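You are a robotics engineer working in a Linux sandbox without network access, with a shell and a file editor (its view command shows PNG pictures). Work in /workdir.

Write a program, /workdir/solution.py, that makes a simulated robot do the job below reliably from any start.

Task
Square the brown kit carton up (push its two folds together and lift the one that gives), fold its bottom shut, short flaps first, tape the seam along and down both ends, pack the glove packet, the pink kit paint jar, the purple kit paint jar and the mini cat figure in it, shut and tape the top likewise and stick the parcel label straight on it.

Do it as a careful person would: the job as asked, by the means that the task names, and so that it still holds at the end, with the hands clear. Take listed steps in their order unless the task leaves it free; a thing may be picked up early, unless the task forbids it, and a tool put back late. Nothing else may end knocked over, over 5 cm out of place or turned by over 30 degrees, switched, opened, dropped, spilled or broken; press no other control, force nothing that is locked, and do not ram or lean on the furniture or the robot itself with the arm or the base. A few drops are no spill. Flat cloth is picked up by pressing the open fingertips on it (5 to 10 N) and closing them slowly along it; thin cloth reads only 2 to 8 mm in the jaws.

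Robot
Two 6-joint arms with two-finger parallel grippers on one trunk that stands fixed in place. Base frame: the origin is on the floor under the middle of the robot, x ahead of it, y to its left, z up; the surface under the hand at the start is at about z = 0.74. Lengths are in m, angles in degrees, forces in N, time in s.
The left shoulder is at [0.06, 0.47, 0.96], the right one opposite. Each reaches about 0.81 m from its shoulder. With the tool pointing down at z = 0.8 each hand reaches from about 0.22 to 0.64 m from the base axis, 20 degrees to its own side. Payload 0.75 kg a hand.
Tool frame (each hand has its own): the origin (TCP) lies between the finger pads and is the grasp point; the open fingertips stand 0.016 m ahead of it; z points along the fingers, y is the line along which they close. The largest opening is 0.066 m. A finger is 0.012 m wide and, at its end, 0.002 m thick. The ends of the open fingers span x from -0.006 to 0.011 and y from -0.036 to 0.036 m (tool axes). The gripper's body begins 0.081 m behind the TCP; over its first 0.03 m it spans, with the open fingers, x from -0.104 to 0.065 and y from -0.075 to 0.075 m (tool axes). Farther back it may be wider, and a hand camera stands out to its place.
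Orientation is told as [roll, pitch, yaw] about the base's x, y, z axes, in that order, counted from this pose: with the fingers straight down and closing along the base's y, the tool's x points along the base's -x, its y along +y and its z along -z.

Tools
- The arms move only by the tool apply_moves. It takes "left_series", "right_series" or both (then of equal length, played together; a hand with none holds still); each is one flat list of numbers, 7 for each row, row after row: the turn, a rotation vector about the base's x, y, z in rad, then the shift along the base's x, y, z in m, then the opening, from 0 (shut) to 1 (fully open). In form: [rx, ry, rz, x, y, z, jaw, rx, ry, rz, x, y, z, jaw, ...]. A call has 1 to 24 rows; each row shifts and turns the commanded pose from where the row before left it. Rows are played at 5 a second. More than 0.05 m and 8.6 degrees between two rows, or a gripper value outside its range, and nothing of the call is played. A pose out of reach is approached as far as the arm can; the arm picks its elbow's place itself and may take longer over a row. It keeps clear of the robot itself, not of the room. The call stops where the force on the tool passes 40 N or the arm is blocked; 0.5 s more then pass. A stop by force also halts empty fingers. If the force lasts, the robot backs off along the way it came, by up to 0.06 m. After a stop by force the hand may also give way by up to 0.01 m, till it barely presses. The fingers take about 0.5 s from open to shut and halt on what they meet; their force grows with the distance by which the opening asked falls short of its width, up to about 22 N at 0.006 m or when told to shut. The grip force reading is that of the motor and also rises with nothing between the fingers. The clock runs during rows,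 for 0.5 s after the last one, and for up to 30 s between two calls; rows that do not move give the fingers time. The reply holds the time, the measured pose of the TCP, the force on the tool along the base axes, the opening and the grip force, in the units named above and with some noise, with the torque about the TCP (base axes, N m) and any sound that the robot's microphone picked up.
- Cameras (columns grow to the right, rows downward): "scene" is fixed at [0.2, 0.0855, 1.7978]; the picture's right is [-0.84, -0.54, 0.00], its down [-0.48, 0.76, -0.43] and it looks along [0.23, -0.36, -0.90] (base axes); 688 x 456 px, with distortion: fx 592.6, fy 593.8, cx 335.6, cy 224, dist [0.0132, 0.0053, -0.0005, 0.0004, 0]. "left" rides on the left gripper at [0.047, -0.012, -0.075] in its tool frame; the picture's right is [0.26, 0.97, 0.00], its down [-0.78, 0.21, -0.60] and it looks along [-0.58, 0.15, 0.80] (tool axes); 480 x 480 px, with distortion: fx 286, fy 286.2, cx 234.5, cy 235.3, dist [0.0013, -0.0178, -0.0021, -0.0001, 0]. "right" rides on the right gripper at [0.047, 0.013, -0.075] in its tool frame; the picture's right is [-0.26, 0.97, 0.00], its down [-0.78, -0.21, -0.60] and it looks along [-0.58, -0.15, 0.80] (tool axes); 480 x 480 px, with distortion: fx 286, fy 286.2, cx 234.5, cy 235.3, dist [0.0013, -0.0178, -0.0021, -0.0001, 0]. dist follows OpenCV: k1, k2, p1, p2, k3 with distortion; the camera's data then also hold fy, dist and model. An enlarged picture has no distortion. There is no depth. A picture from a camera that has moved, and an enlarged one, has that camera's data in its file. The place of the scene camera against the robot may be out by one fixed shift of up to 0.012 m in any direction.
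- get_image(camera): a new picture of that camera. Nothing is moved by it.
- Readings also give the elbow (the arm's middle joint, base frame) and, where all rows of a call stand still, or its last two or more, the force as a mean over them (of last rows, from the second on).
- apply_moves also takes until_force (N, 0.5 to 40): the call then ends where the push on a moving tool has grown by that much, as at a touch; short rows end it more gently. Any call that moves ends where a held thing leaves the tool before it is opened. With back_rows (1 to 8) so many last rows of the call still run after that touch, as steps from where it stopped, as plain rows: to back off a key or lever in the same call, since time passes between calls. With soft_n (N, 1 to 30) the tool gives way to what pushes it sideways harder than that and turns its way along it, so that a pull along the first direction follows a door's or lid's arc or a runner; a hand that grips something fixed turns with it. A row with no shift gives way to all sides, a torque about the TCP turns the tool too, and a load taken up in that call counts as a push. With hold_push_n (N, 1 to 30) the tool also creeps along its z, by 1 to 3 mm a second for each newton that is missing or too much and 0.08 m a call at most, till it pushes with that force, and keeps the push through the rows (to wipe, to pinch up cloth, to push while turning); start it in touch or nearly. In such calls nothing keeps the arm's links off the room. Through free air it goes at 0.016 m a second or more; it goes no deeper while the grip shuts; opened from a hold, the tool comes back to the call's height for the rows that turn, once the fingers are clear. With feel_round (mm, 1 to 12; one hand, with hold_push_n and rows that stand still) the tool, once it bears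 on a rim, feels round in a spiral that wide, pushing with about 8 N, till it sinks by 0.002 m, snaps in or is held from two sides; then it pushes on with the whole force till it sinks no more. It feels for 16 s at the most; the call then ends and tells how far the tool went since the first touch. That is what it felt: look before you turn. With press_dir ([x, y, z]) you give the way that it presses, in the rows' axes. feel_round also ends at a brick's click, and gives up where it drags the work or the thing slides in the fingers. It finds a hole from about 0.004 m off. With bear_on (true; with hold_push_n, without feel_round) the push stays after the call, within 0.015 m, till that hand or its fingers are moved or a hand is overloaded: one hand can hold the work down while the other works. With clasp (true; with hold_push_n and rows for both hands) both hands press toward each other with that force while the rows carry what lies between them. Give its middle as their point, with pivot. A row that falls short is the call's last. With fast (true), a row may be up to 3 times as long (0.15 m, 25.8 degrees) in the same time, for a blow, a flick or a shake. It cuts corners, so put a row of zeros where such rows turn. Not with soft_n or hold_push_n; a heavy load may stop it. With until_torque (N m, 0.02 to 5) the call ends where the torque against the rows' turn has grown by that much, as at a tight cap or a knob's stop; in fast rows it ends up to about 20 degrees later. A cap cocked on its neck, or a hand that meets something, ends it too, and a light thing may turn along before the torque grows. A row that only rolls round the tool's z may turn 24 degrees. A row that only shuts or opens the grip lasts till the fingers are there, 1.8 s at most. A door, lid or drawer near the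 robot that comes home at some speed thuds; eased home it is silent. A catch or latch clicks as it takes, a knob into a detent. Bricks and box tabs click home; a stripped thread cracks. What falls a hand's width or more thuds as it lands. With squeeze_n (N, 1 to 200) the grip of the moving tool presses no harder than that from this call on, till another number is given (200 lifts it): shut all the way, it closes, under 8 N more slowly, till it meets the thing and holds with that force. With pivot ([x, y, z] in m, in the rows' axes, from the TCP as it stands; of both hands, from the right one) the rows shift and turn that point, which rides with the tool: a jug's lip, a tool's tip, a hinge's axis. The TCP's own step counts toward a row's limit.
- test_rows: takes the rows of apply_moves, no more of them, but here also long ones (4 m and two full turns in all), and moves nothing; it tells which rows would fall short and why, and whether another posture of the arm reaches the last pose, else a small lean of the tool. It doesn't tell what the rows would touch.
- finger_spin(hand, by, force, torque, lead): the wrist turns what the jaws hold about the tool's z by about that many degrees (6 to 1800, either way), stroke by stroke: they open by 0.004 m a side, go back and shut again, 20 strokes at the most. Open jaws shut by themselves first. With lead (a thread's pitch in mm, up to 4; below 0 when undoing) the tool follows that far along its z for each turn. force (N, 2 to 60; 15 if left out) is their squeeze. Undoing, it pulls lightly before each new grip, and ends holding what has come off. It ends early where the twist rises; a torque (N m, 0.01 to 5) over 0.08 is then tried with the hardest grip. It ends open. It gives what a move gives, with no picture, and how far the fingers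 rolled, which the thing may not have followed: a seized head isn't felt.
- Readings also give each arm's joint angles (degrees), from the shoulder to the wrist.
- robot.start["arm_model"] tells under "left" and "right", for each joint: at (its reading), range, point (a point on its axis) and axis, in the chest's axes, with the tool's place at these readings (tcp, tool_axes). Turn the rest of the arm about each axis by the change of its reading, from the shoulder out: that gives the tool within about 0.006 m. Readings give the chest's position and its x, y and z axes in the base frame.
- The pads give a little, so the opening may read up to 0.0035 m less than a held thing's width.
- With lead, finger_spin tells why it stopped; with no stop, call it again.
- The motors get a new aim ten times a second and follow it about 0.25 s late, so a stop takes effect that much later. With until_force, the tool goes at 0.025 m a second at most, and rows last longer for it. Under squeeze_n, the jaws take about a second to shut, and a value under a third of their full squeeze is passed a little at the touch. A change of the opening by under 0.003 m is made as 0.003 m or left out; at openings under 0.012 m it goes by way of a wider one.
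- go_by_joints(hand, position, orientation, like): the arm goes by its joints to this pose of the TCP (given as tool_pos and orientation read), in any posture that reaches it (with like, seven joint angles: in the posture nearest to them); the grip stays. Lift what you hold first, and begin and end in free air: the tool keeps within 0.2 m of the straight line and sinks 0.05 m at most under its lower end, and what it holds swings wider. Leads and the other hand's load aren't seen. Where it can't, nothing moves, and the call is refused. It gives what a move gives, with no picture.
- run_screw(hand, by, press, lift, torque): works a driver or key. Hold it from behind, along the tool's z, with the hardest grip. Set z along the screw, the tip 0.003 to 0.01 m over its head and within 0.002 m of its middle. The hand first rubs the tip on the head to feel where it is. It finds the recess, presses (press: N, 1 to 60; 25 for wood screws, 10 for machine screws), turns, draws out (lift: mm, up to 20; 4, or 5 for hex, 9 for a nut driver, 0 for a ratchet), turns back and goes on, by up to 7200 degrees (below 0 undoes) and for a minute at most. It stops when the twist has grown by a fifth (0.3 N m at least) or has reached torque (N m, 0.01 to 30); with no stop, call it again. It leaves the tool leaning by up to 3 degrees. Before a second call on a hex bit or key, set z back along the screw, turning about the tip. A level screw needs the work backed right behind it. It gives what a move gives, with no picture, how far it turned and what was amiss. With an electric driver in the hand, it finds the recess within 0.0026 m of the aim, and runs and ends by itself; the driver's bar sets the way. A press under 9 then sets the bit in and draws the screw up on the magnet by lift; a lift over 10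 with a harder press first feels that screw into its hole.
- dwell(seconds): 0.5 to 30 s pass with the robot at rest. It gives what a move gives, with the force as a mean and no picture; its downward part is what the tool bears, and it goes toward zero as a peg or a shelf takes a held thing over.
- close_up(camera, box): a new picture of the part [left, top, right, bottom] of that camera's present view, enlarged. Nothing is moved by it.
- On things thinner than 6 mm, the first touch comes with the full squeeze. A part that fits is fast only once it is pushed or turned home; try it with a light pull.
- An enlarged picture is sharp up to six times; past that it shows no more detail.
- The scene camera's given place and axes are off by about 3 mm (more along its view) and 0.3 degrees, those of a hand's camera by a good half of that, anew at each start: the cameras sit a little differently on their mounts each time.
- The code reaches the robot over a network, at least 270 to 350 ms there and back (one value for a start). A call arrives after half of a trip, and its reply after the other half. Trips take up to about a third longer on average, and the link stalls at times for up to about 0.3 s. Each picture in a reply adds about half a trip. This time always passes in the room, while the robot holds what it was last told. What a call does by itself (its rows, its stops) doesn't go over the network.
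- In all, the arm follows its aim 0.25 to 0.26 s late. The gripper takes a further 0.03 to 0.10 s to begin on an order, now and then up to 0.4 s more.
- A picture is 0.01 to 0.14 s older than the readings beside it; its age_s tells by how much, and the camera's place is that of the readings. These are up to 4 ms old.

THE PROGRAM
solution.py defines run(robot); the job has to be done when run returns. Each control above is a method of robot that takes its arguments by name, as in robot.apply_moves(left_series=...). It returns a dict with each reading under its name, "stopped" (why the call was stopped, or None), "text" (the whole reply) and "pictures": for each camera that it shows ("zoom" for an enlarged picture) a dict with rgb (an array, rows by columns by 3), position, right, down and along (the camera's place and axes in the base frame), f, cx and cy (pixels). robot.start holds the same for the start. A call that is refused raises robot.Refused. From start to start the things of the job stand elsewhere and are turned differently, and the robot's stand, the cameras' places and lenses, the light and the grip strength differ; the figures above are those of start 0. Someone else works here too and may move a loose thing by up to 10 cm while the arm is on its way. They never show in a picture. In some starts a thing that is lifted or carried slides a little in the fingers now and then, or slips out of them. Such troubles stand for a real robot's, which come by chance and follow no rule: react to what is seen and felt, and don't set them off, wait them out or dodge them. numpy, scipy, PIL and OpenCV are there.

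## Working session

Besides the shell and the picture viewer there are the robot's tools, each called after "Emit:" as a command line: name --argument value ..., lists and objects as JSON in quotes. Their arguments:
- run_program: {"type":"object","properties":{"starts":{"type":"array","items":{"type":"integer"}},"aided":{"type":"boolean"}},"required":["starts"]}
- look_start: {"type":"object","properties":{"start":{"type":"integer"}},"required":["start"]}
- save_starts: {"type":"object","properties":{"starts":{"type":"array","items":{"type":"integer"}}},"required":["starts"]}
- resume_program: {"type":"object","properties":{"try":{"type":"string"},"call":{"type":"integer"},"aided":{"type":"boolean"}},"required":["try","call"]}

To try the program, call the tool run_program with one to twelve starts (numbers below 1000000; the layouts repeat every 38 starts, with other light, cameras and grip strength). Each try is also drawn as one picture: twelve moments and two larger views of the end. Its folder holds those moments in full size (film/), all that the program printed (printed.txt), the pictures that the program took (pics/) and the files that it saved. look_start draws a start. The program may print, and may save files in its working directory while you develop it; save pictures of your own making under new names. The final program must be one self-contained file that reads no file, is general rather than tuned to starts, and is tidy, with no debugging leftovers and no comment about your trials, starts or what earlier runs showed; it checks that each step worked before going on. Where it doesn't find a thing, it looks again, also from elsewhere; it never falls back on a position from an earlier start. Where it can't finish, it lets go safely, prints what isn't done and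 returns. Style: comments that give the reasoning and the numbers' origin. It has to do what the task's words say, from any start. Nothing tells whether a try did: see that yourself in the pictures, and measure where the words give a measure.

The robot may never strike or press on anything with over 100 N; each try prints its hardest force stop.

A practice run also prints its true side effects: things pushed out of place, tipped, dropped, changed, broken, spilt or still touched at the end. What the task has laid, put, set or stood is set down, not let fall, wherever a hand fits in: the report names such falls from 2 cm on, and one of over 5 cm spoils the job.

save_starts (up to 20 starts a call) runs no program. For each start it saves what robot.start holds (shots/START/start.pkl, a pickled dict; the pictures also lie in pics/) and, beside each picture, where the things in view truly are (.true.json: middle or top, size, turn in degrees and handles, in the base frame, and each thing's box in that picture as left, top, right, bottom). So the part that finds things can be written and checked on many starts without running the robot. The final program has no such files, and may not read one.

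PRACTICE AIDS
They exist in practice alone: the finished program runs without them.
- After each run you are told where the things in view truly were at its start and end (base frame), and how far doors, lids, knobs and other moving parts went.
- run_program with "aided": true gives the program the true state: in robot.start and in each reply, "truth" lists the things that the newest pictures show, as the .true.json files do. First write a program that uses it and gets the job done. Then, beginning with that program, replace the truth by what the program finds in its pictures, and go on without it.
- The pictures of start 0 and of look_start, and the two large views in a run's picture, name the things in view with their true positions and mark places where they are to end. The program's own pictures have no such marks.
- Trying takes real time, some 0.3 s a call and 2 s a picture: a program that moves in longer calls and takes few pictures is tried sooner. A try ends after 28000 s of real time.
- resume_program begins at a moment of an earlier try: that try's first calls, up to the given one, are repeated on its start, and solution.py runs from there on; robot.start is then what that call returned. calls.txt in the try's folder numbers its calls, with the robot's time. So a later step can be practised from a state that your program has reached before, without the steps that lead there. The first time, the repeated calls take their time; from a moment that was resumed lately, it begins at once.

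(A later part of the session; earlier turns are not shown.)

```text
truly, at the start (base frame, m): brown kit carton middle [0.474, -0.205, 0.742], turned -90.0 degrees; glove packet middle [0.335, 0.062, 0.753], turned 143.0 degrees; brown kit carton inside top [0.429, -0.205, 0.818], turned -90.0 degrees; kit paint jar middle [0.561, -0.038, 0.765], turned -10.0 degrees; kit paint jar middle [0.43, 0.113, 0.765], turned -25.0 degrees; mini cat figure middle [0.547, 0.196, 0.778], turned 175.0 degrees; parcel label middle [0.594, 0.095, 0.815], turned -90.0 degrees; brown kit carton left bottom flap middle [0.389, -0.17, 0.748], turned to 0.0 degrees (shut 90.0, open 0.0); brown kit carton front bottom flap middle [0.385, -0.205, 0.742], turned to 0.0 degrees (shut 90.0, open 0.0); brown kit carton left wall middle [0.474, -0.17, 0.748], turned to 2.0 degrees (shut 90.0, open 0.0); label feeder middle [0.62, 0.095, 0.777], turned -90.0 degrees; brown kit carton back bottom flap middle [0.385, -0.355, 0.751], turned to 0.0 degrees (shut 90.0, open 0.0); brown kit carton back wall middle [0.474, -0.355, 0.751], turned to 178.0 degrees (shut 90.0, open 0.0); brown kit carton left top flap middle [0.559, -0.17, 0.748], turned to 0.0 degrees (shut 90.0, open 0.0); brown kit carton front top flap middle [0.563, -0.205, 0.742], turned to 0.0 degrees (shut 90.0, open 0.0)
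truly, at the end (base frame, m): brown kit carton middle [0.306, -0.165, 0.792], turned 124.0 degrees; mini cat figure middle [0.37, -0.122, 0.782], turned -61.0 degrees; parcel label middle [0.396, -0.102, 0.845], turned -146.0 degrees; red tape gun middle [0.49, -0.626, 0.769], turned 10.0 degrees; brown kit carton right wall middle [0.304, -0.026, 0.792], turned to 87.5 degrees (shut 90.0, open 0.0); brown kit carton right top flap middle [0.327, -0.057, 0.839], turned to 90.4 degrees (shut 90.0, open 0.0); brown kit carton left top flap middle [0.408, -0.18, 0.836], turned to 94.4 degrees (shut 90.0, open 0.0); brown kit carton left wall middle [0.431, -0.211, 0.792], turned to 87.5 degrees (shut 90.0, open 0.0); brown kit carton front top flap middle [0.338, -0.143, 0.843], turned to 90.3 degrees (shut 90.0, open 0.0); brown kit carton back top flap middle [0.398, -0.094, 0.843], turned to 90.3 degrees (shut 90.0, open 0.0); brown kit carton back wall middle [0.429, -0.072, 0.792], turned to 92.5 degrees (shut 90.0, open 0.0)
truly, parts that move: brown kit carton left bottom flap turns from 90 (shut) to 0 (open) degrees: 0 at the start, 0 to 153.7 on the way, 89.7 at the end; brown kit carton front bottom flap turns from 90 (shut) to 0 (open) degrees: 0 at the start, -3.3 to 90.4 on the way, 90 at the end; brown kit carton left wall turns from 90 (shut) to 0 (open) degrees: 2 at the start, 2 to 135 on the way, 87.5 at the end; brown kit carton back bottom flap turns from 90 (shut) to 0 (open) degrees: 0 at the start, -7.5 to 90.4 on the way, 90 at the end; brown kit carton back wall turns from 90 (shut) to 0 (open) degrees: 178 at the start, 45 to 178 on the way, 92.5 at the end; brown kit carton left top flap turns from 90 (shut) to 0 (open) degrees: 0 at the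 start, -2.1 to 156.5 on the way, 94.4 at the end; brown kit carton front top flap turns from 90 (shut) to 0 (open) degrees: 0 at the start, -104.6 to 90.4 on the way, 90.3 at the end; brown kit carton back top flap turns from 90 (shut) to 0 (open) degrees: 0 at the start, -100.2 to 90.4 on the way, 90.3 at the end
The carton is packed, taped and labelled.

start 286: the program ran to its end; ended at 2000 s after 1074 calls; force stops 0; side effects: none; picture: runs/137_start286/film.png
truly, at the start (base frame, m): brown kit carton middle [0.464, -0.145, 0.742], turned -104.0 degrees; glove packet middle [0.346, 0.184, 0.753], turned 166.0 degrees; brown kit carton inside top [0.42, -0.134, 0.818], turned -104.0 degrees; kit paint jar middle [0.467, 0.113, 0.765], turned 133.0 degrees; kit paint jar middle [0.564, 0.289, 0.765], turned 110.0 degrees; mini cat figure middle [0.475, 0.025, 0.778], turned 101.0 degrees; parcel label middle [0.63, 0.152, 0.815], turned -70.0 degrees; brown kit carton front bottom flap middle [0.377, -0.123, 0.742], turned to 0.0 degrees (shut 90.0, open 0.0); brown kit carton back bottom flap middle [0.341, -0.268, 0.751], turned to 0.0 degrees (shut 90.0, open 0.0); brown kit carton left bottom flap middle [0.39, -0.09, 0.748], turned to 0.0 degrees (shut 90.0, open 0.0); brown kit carton right bottom flap middle [0.336, -0.304, 0.744], turned to -0.0 degrees (shut 90.0, open 0.0); brown kit carton back wall middle [0.427, -0.29, 0.751], turned to 178.0 degrees (shut 90.0, open 0.0); brown kit carton left wall middle [0.472, -0.111, 0.748], turned to 2.0 degrees (shut 90.0, open 0.0); label feeder middle [0.655, 0.16, 0.777], turned -70.0 degrees; brown kit carton right wall middle [0.419, -0.324, 0.744], turned to 2.0 degrees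 (shut 90.0, open 0.0); brown kit carton left top flap middle [0.555, -0.131, 0.748], turned to 0.0 degrees (shut 90.0, open 0.0)
truly, at the end (base frame, m): brown kit carton middle [0.427, -0.066, 0.792], turned -54.0 degrees; mini cat figure middle [0.37, -0.118, 0.782], turned 123.0 degrees; parcel label middle [0.39, -0.101, 0.845], turned -144.0 degrees; brown kit carton left top flap middle [0.325, -0.054, 0.839], turned to 90.2 degrees (shut 90.0, open 0.0); brown kit carton left wall middle [0.301, -0.024, 0.792], turned to 87.4 degrees (shut 90.0, open 0.0); red tape gun middle [0.479, -0.508, 0.769], turned -12.0 degrees; brown kit carton front top flap middle [0.396, -0.089, 0.843], turned to 90.3 degrees (shut 90.0, open 0.0)
truly, parts that move: brown kit carton front bottom flap turns from 90 (shut) to 0 (open) degrees: 0 at the start, -1.1 to 90.4 on the way, 90 at the end; brown kit carton back bottom flap turns from 90 (shut) to 0 (open) degrees: 0 at the start, -7.3 to 90.3 on the way, 90 at the end; brown kit carton left bottom flap turns from 90 (shut) to 0 (open) degrees: 0 at the start, 0 to 147.5 on the way, 89.7 at the end; brown kit carton right bottom flap turns from 90 (shut) to 0 (open) degrees: -0 at the start, -0 to 150.3 on the way, 89.7 at the end; brown kit carton back wall turns from 90 (shut) to 0 (open) degrees: 178 at the start, 45 to 178 on the way, 92.6 at the end; brown kit carton left wall turns from 90 (shut) to 0 (open) degrees: 2 at the start, 2 to 135 on the way, 87.4 at the end; brown kit carton right wall turns from 90 (shut) to 0 (open) degrees: 2 at the start, 2 to 135 on the way, 87.4 at the end; brown kit carton left top flap turns from 90 (shut) to 0 (open) degrees: 0 at the start, -0.3 to 150.9 on the way, 90.2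 at the end
Trying again, as the tape does not stick to the end of the carton.
The carton is packed, taped and labelled.

start 287: the program ran to its end; ended at 2266 s after 1163 calls; force stops 1, the hardest at 46 N; side effects: none; picture: runs/137_start287/film.png
truly, at the start (base frame, m): brown kit carton middle [0.473, -0.185, 0.742], turned -61.0 degrees; glove packet middle [0.365, 0.209, 0.753], turned -141.0 degrees; brown kit carton inside top [0.434, -0.207, 0.818], turned -61.0 degrees; kit paint jar middle [0.451, 0.105, 0.765], turned -33.0 degrees; kit paint jar middle [0.519, 0.218, 0.765], turned -167.0 degrees; mini cat figure middle [0.414, 0.35, 0.778], turned 113.0 degrees; parcel label middle [0.589, 0.098, 0.815], turned -79.0 degrees; brown kit carton left bottom flap middle [0.382, -0.196, 0.748], turned to 0.0 degrees (shut 90.0, open 0.0); brown kit carton left wall middle [0.456, -0.155, 0.748], turned to 2.0 degrees (shut 90.0, open 0.0); brown kit carton front bottom flap middle [0.396, -0.228, 0.742], turned to 0.0 degrees (shut 90.0, open 0.0); brown kit carton left top flap middle [0.531, -0.114, 0.748], turned to 0.0 degrees (shut 90.0, open 0.0); brown kit carton front top flap middle [0.551, -0.142, 0.742], turned to 0.0 degrees (shut 90.0, open 0.0); brown kit carton back bottom flap middle [0.468, -0.359, 0.751], turned to 0.0 degrees (shut 90.0, open 0.0); brown kit carton back wall middle [0.546, -0.317, 0.751], turned to 178.0 degrees (shut 90.0, open 0.0); brown kit carton back top flap middle [0.623, -0.274, 0.751], turned to 0.0 degrees (shut 90.0, open 0.0); label feeder middle [0.614, 0.103, 0.777], turned -79.0 degrees
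truly, at the end (base frame, m): brown kit carton middle [0.304, -0.164, 0.792], turned 125.0 degrees; mini cat figure middle [0.37, -0.124, 0.782], turned -46.0 degrees; parcel label middle [0.396, -0.099, 0.845], turned -145.0 degrees; brown kit carton left top flap middle [0.407, -0.179, 0.839], turned to 90.8 degrees (shut 90.0, open 0.0); brown kit carton front top flap middle [0.336, -0.142, 0.843], turned to 90.3 degrees (shut 90.0, open 0.0); brown kit carton left wall middle [0.43, -0.21, 0.792], turned to 87.9 degrees (shut 90.0, open 0.0); red tape gun middle [0.453, -0.572, 0.769], turned 22.0 degrees; brown kit carton right wall middle [0.302, -0.026, 0.792], turned to 87.9 degrees (shut 90.0, open 0.0); brown kit carton right top flap middle [0.325, -0.057, 0.837], turned to 93.8 degrees (shut 90.0, open 0.0); brown kit carton back top flap middle [0.396, -0.094, 0.843], turned to 90.4 degrees (shut 90.0, open 0.0); brown kit carton back wall middle [0.428, -0.072, 0.792], turned to 92.1 degrees (shut 90.0, open 0.0)
truly, parts that move: brown kit carton left bottom flap turns from 90 (shut) to 0 (open) degrees: 0 at the start, 0 to 152.5 on the way, 89.7 at the end; brown kit carton left wall turns from 90 (shut) to 0 (open) degrees: 2 at the start, 2 to 135 on the way, 87.9 at the end; brown kit carton front bottom flap turns from 90 (shut) to 0 (open) degrees: 0 at the start, -1.7 to 90.5 on the way, 90 at the end; brown kit carton left top flap turns from 90 (shut) to 0 (open) degrees: 0 at the start, -0.9 to 155.1 on the way, 90.8 at the end; brown kit carton front top flap turns from 90 (shut) to 0 (open) degrees: 0 at the start, -106 to 90.4 on the way, 90.3 at the end; brown kit carton back bottom flap turns from 90 (shut) to 0 (open) degrees: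 0 at the start, -6.2 to 90.4 on the way, 90 at the end; brown kit carton back wall turns from 90 (shut) to 0 (open) degrees: 178 at the start, 45 to 178 on the way, 92.1 at the end; brown kit carton back top flap turns from 90 (shut) to 0 (open) degrees: 0 at the start, -98 to 90.5 on the way, 90.4 at the end
Trying again, as the tape gun has slipped out of the fingers.
The carton is packed, taped and labelled.

start 288: the program ran to its end; ended at 1953 s after 1082 calls; force stops 0; side effects: none; picture: runs/137_start288/film.png
truly, at the start (base frame, m): brown kit carton middle [0.429, -0.134, 0.742], turned -65.0 degrees; glove packet middle [0.333, 0.192, 0.753], turned -41.0 degrees; brown kit carton inside top [0.388, -0.154, 0.818], turned -65.0 degrees; kit paint jar middle [0.489, 0.203, 0.765], turned 27.0 degrees; kit paint jar middle [0.426, 0.076, 0.765], turned 73.0 degrees; mini cat figure middle [0.353, 0.372, 0.778], turned 6.0 degrees; parcel label middle [0.609, 0.17, 0.815], turned -116.0 degrees; brown kit carton left bottom flap middle [0.337, -0.139, 0.748], turned to 0.0 degrees (shut 90.0, open 0.0); brown kit carton front bottom flap middle [0.349, -0.173, 0.742], turned to 0.0 degrees (shut 90.0, open 0.0); brown kit carton left wall middle [0.414, -0.103, 0.748], turned to 2.0 degrees (shut 90.0, open 0.0); brown kit carton left top flap middle [0.49, -0.066, 0.748], turned to 0.0 degrees (shut 90.0, open 0.0); brown kit carton front top flap middle [0.509, -0.096, 0.742], turned to 0.0 degrees (shut 90.0, open 0.0); brown kit carton back bottom flap middle [0.413, -0.308, 0.751], turned to 0.0 degrees (shut 90.0, open 0.0); brown kit carton back wall middle [0.493, -0.27, 0.751], turned to 178.0 degrees (shut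 90.0, open 0.0)
truly, at the end (base frame, m): brown kit carton middle [0.304, -0.162, 0.792], turned 126.0 degrees; mini cat figure middle [0.368, -0.117, 0.782], turned 131.0 degrees; parcel label middle [0.393, -0.095, 0.845], turned -144.0 degrees; red tape gun middle [0.423, -0.511, 0.769], turned 22.0 degrees; brown kit carton left top flap middle [0.407, -0.176, 0.837], turned to 92.7 degrees (shut 90.0, open 0.0); brown kit carton front top flap middle [0.335, -0.14, 0.843], turned to 90.2 degrees (shut 90.0, open 0.0); brown kit carton left wall middle [0.43, -0.206, 0.792], turned to 87.4 degrees (shut 90.0, open 0.0); brown kit carton right wall middle [0.3, -0.024, 0.792], turned to 87.4 degrees (shut 90.0, open 0.0); brown kit carton right top flap middle [0.323, -0.054, 0.839], turned to 90.0 degrees (shut 90.0, open 0.0); brown kit carton back top flap middle [0.394, -0.09, 0.843], turned to 90.3 degrees (shut 90.0, open 0.0); brown kit carton back wall middle [0.425, -0.068, 0.792], turned to 92.6 degrees (shut 90.0, open 0.0); label feeder middle [0.633, 0.158, 0.777], turned -116.0 degrees
truly, parts that move: brown kit carton left bottom flap turns from 90 (shut) to 0 (open) degrees: 0 at the start, 0 to 157 on the way, 91.7 at the end; brown kit carton front bottom flap turns from 90 (shut) to 0 (open) degrees: 0 at the start, -1.2 to 90.5 on the way, 90 at the end; brown kit carton left wall turns from 90 (shut) to 0 (open) degrees: 2 at the start, 2 to 135 on the way, 87.4 at the end; brown kit carton left top flap turns from 90 (shut) to 0 (open) degrees: 0 at the start, -1.1 to 153.6 on the way, 92.7 at the end; brown kit carton front top flap turns from 90 (shut) to 0 (open) degrees: 0 at the start, -102.7 to 90.4 on the way, 90.2 at the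 end; brown kit carton back bottom flap turns from 90 (shut) to 0 (open) degrees: 0 at the start, -6.6 to 90.4 on the way, 90 at the end; brown kit carton back wall turns from 90 (shut) to 0 (open) degrees: 178 at the start, 45 to 178 on the way, 92.6 at the end; brown kit carton back top flap turns from 90 (shut) to 0 (open) degrees: 0 at the start, -98.3 to 90.4 on the way, 90.3 at the end
Trying again, as the tape gun has slipped out of the fingers.
Trying again, as the tape gun has slipped out of the fingers.
The carton is packed, taped and labelled.

start 289: the program ran to its end; ended at 343 s after 150 calls; force stops 0; side effects: pk cat on the floor; picture: runs/137_start289/film.png
truly, at the start (base frame, m): brown kit carton middle [0.408, -0.199, 0.742], turned -91.0 degrees; glove packet middle [0.45, 0.05, 0.753], turned -91.0 degrees; brown kit carton inside top [0.363, -0.198, 0.818], turned -91.0 degrees; kit paint jar middle [0.438, 0.267, 0.765], turned -74.0 degrees; kit paint jar middle [0.354, 0.148, 0.765], turned 44.0 degrees; mini cat figure middle [0.478, 0.164, 0.778], turned -81.0 degrees; parcel label middle [0.602, 0.061, 0.815], turned -88.0 degrees; brown kit carton left bottom flap middle [0.324, -0.162, 0.748], turned to 0.0 degrees (shut 90.0, open 0.0); brown kit carton front bottom flap middle [0.319, -0.197, 0.742], turned to 0.0 degrees (shut 90.0, open 0.0); brown kit carton left wall middle [0.408, -0.164, 0.748], turned to 2.0 degrees (shut 90.0, open 0.0); brown kit carton left top flap middle [0.493, -0.165, 0.748], turned to 0.0 degrees (shut 90.0, open 0.0); brown kit carton back bottom flap middle [0.317, -0.347, 0.751], turned to 0.0 degrees (shut 90.0, open 0.0); brown kit carton front top flap middle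 [0.497, -0.2, 0.742], turned to 0.0 degrees (shut 90.0, open 0.0); brown kit carton back wall middle [0.406, -0.349, 0.751], turned to 178.0 degrees (shut 90.0, open 0.0); brown kit carton back top flap middle [0.495, -0.35, 0.751], turned to 0.0 degrees (shut 90.0, open 0.0); label feeder middle [0.628, 0.061, 0.777], turned -88.0 degrees
truly, at the end (base frame, m): glove packet middle [0.45, 0.05, 0.753], turned -91.0 degrees; brown kit carton inside top [0.363, -0.198, 0.818], turned -91.0 degrees; kit paint jar middle [0.438, 0.267, 0.765], turned -74.0 degrees; kit paint jar middle [0.354, 0.148, 0.765], turned 44.0 degrees; mini cat figure middle [0.198, 0.623, 0.013], turned 100.0 degrees; parcel label middle [0.602, 0.061, 0.815], turned -88.0 degrees; brown kit carton back bottom flap middle [0.317, -0.347, 0.751], turned to 0.0 degrees (shut 90.0, open 0.0); brown kit carton back wall middle [0.406, -0.349, 0.751], turned to 178.0 degrees (shut 90.0, open 0.0); brown kit carton back top flap middle [0.495, -0.35, 0.751], turned to 0.0 degrees (shut 90.0, open 0.0); brown kit carton front bottom flap middle [0.319, -0.197, 0.742], turned to 0.0 degrees (shut 90.0, open 0.0); red tape gun middle [0.499, -0.561, 0.769], turned 32.0 degrees; brown kit carton left bottom flap middle [0.324, -0.162, 0.748], turned to 0.0 degrees (shut 90.0, open 0.0); brown kit carton left wall middle [0.408, -0.164, 0.748], turned to 2.0 degrees (shut 90.0, open 0.0); brown kit carton front top flap middle [0.497, -0.2, 0.742], turned to 0.0 degrees (shut 90.0, open 0.0); brown kit carton left top flap middle [0.493, -0.165, 0.748], turned to 0.0 degrees (shut 90.0, open 0.0)
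truly, parts that move: brown kit carton left bottom flap turns from 90 (shut) to 0 (open) degrees: 0 at the start, 0 to 0 on the way, 0 at the end; brown kit carton front bottom flap turns from 90 (shut) to 0 (open) degrees: 0 at the start, 0 to 0 on the way, 0 at the end; brown kit carton left wall turns from 90 (shut) to 0 (open) degrees: 2 at the start, 2 to 2 on the way, 2 at the end; brown kit carton left top flap turns from 90 (shut) to 0 (open) degrees: 0 at the start, 0 to 0 on the way, 0 at the end; brown kit carton back bottom flap turns from 90 (shut) to 0 (open) degrees: 0 at the start, 0 to 0 on the way, 0 at the end; brown kit carton front top flap turns from 90 (shut) to 0 (open) degrees: 0 at the start, 0 to 0 on the way, 0 at the end; brown kit carton back wall turns from 90 (shut) to 0 (open) degrees: 178 at the start, 178 to 178 on the way, 178 at the end; brown kit carton back top flap turns from 90 (shut) to 0 (open) degrees: 0 at the start, 0 to 0 on the way, 0 at the end
Stopped: the cat figure is not to be seen. Not done: squaring the carton up, folding its bottom shut, taping the bottom, packing the four things, shutting and taping the top, sticking the label on straight, putting back what was moved aside.

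start 290: the program ran to its end; ended at 2039 s after 1121 calls; force stops 1, the hardest at 40 N; side effects: none; picture: runs/137_start290/film.png
truly, at the start (base frame, m): brown kit carton middle [0.454, -0.272, 0.742], turned -112.0 degrees; glove packet middle [0.395, 0.072, 0.753], turned 177.0 degrees; brown kit carton inside top [0.412, -0.255, 0.818], turned -112.0 degrees; kit paint jar middle [0.641, -0.117, 0.765], turned 115.0 degrees; kit paint jar middle [0.54, -0.091, 0.765], turned 109.0 degrees; mini cat figure middle [0.425, -0.025, 0.778], turned 52.0 degrees; parcel label middle [0.582, 0.072, 0.815], turned -94.0 degrees; label feeder middle [0.608, 0.07, 0.777], turned -94.0 degrees; brown kit carton left bottom flap middle [0.388, -0.207, 0.748], turned to 0.0 degrees (shut 90.0, open 0.0); brown kit carton front bottom flap middle [0.371, -0.238, 0.742], turned to 0.0 degrees (shut 90.0, open 0.0); brown kit carton left wall middle [0.467, -0.239, 0.748], turned to 2.0 degrees (shut 90.0, open 0.0); brown kit carton back bottom flap middle [0.315, -0.377, 0.751], turned to 0.0 degrees (shut 90.0, open 0.0); brown kit carton back wall middle [0.397, -0.411, 0.751], turned to 178.0 degrees (shut 90.0, open 0.0); brown kit carton left top flap middle [0.546, -0.271, 0.748], turned to 0.0 degrees (shut 90.0, open 0.0); brown kit carton front top flap middle [0.536, -0.305, 0.742], turned to 0.0 degrees (shut 90.0, open 0.0)
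truly, at the end (base frame, m): brown kit carton middle [0.308, -0.165, 0.792], turned 126.0 degrees; mini cat figure middle [0.369, -0.123, 0.782], turned -25.0 degrees; parcel label middle [0.399, -0.098, 0.845], turned -144.0 degrees; brown kit carton left top flap middle [0.41, -0.178, 0.839], turned to 90.8 degrees (shut 90.0, open 0.0); brown kit carton front top flap middle [0.339, -0.143, 0.843], turned to 90.2 degrees (shut 90.0, open 0.0); brown kit carton left wall middle [0.434, -0.208, 0.792], turned to 87.4 degrees (shut 90.0, open 0.0); brown kit carton right wall middle [0.304, -0.027, 0.792], turned to 87.4 degrees (shut 90.0, open 0.0); brown kit carton right top flap middle [0.327, -0.057, 0.839], turned to 90.1 degrees (shut 90.0, open 0.0); brown kit carton back top flap middle [0.398, -0.092, 0.843], turned to 90.3 degrees (shut 90.0, open 0.0); brown kit carton back wall middle [0.429, -0.07, 0.792], turned to 92.6 degrees (shut 90.0, open 0.0)
truly, parts that move: brown kit carton left bottom flap turns from 90 (shut) to 0 (open) degrees: 0 at the start, 0 to 147.9 on the way, 89.7 at the end; brown kit carton front bottom flap turns from 90 (shut) to 0 (open) degrees: 0 at the start, -0.7 to 90.4 on the way, 90 at the end; brown kit carton left wall turns from 90 (shut) to 0 (open) degrees: 2 at the start, 2 to 135 on the way, 87.4 at the end; brown kit carton back bottom flap turns from 90 (shut) to 0 (open) degrees: 0 at the start, -8 to 90.4 on the way, 90 at the end; brown kit carton back wall turns from 90 (shut) to 0 (open) degrees: 178 at the start, 45 to 178 on the way, 92.6 at the end; brown kit carton left top flap turns from 90 (shut) to 0 (open) degrees: 0 at the start, -1.2 to 150.8 on the way, 90.8 at the end; brown kit carton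 front top flap turns from 90 (shut) to 0 (open) degrees: 0 at the start, -103.5 to 90.3 on the way, 90.2 at the end; brown kit carton back top flap turns from 90 (shut) to 0 (open) degrees: 0 at the start, -99.7 to 90.3 on the way, 90.3 at the end
The carton is packed, taped and labelled.
```

```bash
cd /workdir && python3 dev/ends.py 137 && cat dev/ends.py | head -30; cat runs/137_start289/calls.txt | sed -n 40,100p | awk '{printf "%s:%s:%s  ",$1,$2,$4}'; ls runs/137_start289/pics | grep png | tr '\n' ' '
```

```text
import sys,glob,cv2,numpy as np
run=sys.argv[1]
ds=sorted(glob.glob(f'/workdir/runs/{run}_start*'))
ims=[];zs=[]
for d in ds:
    fs=sorted(glob.glob(d+'/film/*.png'))
    a=cv2.imread(fs[0]);b=cv2.imread(fs[-1])
    m=cv2.addWeighted(a,.3,b,.7,0)
    m=cv2.resize(m,(516,342),interpolation=cv2.INTER_AREA)
    cv2.putText(m,d.split('_')[-1],(4,16),0,.6,(0,255,255),2)
    ims.append(m)
    z=sorted(glob.glob(d+'/pics/*_zoom.png'),key=lambda f:int(f.split('/')[-1].split('_')[0]))[-1]
    z=cv2.imread(z);z=cv2.resize(z,(516,int(z.shape[0]*516/z.shape[1])),interpolation=cv2.INTER_AREA)
    c=np.zeros((400,516,3),np.uint8);h=min(400,z.shape[0]);o=(z.shape[0]-h)//2;c[:h]=z[o:o+h]
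    cv2.putText(c,d.split('_')[-1],(4,16),0,.6,(0,255,255),2);zs.append(c)
def grid(ims,cols=3):
    while len(ims)%cols: ims.append(np.zeros_like(ims[0]))
    return np.vstack([np.hstack(ims[k:k+cols]) for k in range(0,len(ims),cols)])
cv2.imwrite('/workdir/v/ends.png',grid(ims));cv2.imwrite('/workdir/v/zooms.png',grid(zs))
40:83.0:apply_moves  41:101.8:apply_moves  42:102.8:apply_moves  43:103.2:get_image  44:106.3:apply_moves  45:107.5:apply_moves  46:107.9:close_up  47:110.2:apply_moves  48:110.6:get_image  49:114.1:apply_moves  50:114.5:get_image  51:118.1:apply_moves  52:118.5:get_image  53:122.4:apply_moves  54:122.8:get_image  55:125.9:apply_moves  56:134.4:apply_moves  57:135.7:apply_moves  58:136.1:get_image  59:137.5:apply_moves  60:138.6:apply_moves  61:139.7:apply_moves  62:141.2:apply_moves  63:142.3:apply_moves  64:143.4:apply_moves  65:147.0:apply_moves  66:148.5:apply_moves  67:152.2:apply_moves  68:153.5:apply_moves  69:154.5:apply_moves  70:156.0:apply_moves  71:157.1:apply_moves  72:158.2:apply_moves  73:159.5:apply_moves  74:161.2:apply_moves  75:162.2:apply_moves  76:163.5:apply_moves  77:165.2:apply_moves  78:167.1:apply_moves  79:168.2:go_by_joints  80:169.3:go_by_joints  81:169.7:close_up  82:172.4:apply_moves  83:172.8:get_image  84:176.4:apply_moves  85:176.8:get_image  86:180.9:apply_moves  87:181.2:get_image  88:185.5:apply_moves  89:185.9:get_image  90:188.8:apply_moves  91:194.2:get_image  92:194.8:close_up  93:195.3:close_up  94:199.0:apply_moves  95:199.4:get_image  96:204.1:apply_moves  97:204.5:get_image  98:206.3:apply_moves  99:206.7:get_image  100:210.0:apply_moves  000_left.png 000_right.png 000_scene.png 003_scene.png 004_zoom.png 005_zoom.png 007_left.png 010_left.png 013_left.png 016_left.png 018_left.png 021_left.png 023_left.png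 027_left.png 030_left.png 033_right.png 036_right.png 039_right.png 043_right.png 047_right.png 050_right.png 055_left.png 059_zoom.png 061_left.png 064_left.png 066_left.png 069_left.png 074_left.png 100_zoom.png 103_left.png 105_left.png 108_left.png 110_left.png 112_scene.png 113_zoom.png 114_zoom.png 116_left.png 118_left.png 121_left.png 123_left.png 125_left.png 128_left.png 130_left.png 134_left.png 136_left.png 139_right.png 142_right.png 144_right.png 148_right.png 151_right.png 154_right.png 156_zoom.png 158_left.png 161_left.png 163_left.png 165_left.png 167_zoom.png 170_left.png 172_left.png 174_zoom.png 177_left.png 179_left.png 
```

View /workdir/runs/137_start289/film.png

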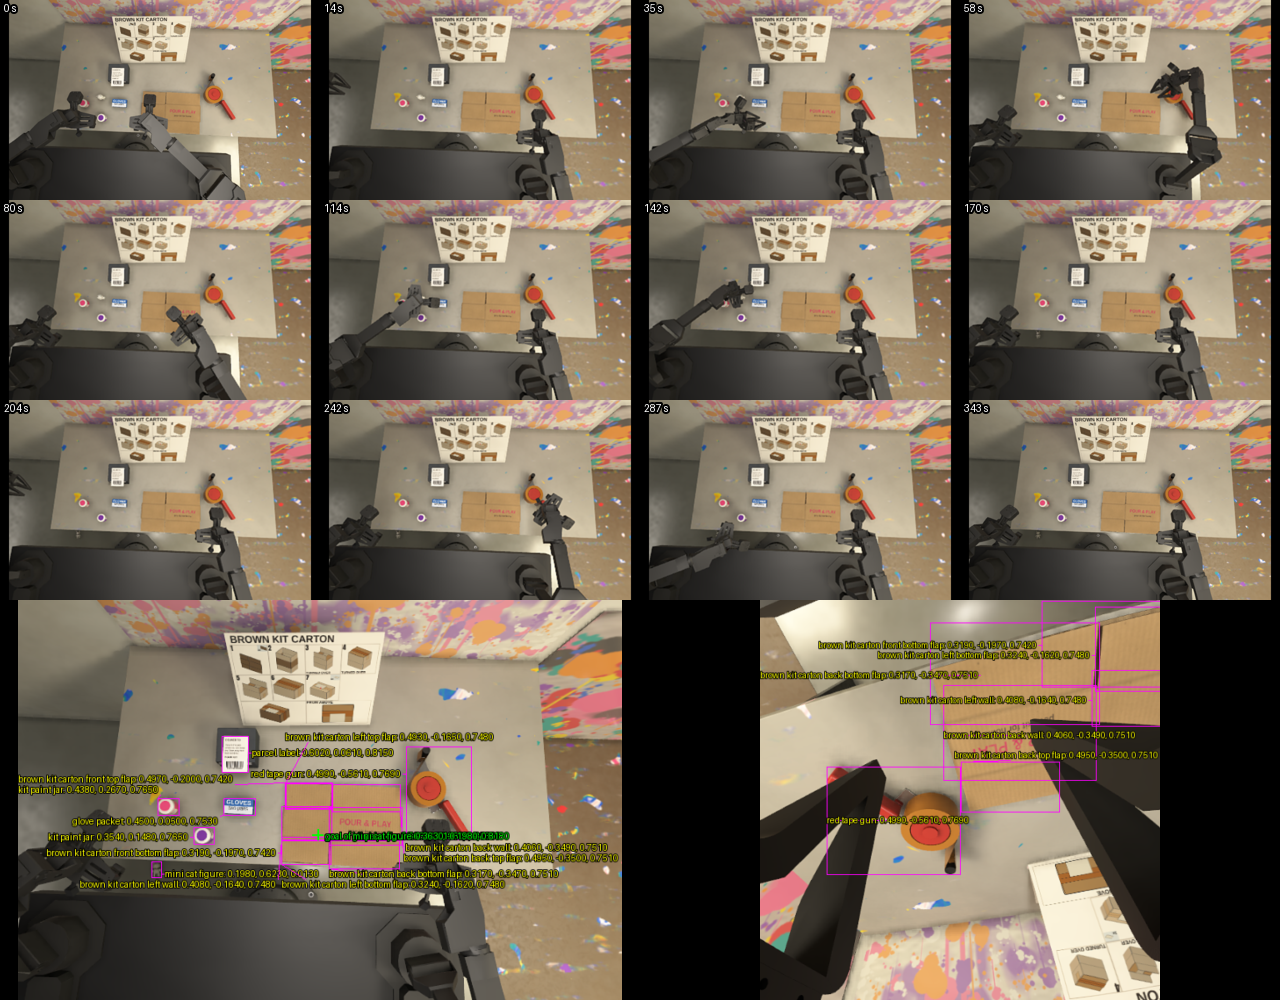

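```bash
cd /workdir; cmp solution.py old/final_137.py && echo same; wc -l solution.py; ls v | head -30
```

```text
same
2730 solution.py
a.png
b.png
e0.txt
e1.txt
ends.png
gunsets.pkl
zooms.png
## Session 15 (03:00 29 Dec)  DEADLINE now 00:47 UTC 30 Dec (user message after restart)
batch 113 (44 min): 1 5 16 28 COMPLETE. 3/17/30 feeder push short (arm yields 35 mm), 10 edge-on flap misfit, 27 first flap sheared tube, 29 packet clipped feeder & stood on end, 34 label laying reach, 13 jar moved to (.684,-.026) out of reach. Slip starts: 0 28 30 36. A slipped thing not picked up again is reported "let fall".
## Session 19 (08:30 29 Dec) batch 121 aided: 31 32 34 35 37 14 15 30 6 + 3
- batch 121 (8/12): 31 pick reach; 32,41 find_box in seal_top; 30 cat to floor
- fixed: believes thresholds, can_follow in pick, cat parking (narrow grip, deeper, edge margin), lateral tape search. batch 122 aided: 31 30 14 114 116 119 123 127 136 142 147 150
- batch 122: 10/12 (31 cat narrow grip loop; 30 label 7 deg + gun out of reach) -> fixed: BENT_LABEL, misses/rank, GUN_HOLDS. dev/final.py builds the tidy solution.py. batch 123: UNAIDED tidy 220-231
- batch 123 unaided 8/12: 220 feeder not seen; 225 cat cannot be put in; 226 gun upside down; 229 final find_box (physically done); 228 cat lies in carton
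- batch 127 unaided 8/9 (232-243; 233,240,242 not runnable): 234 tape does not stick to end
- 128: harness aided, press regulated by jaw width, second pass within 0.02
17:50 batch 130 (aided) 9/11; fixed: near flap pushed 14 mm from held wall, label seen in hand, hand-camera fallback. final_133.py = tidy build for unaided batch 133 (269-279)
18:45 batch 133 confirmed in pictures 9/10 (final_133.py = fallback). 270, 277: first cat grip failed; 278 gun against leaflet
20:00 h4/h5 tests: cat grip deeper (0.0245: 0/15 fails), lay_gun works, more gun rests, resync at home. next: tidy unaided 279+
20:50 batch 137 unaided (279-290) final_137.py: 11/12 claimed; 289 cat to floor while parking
```

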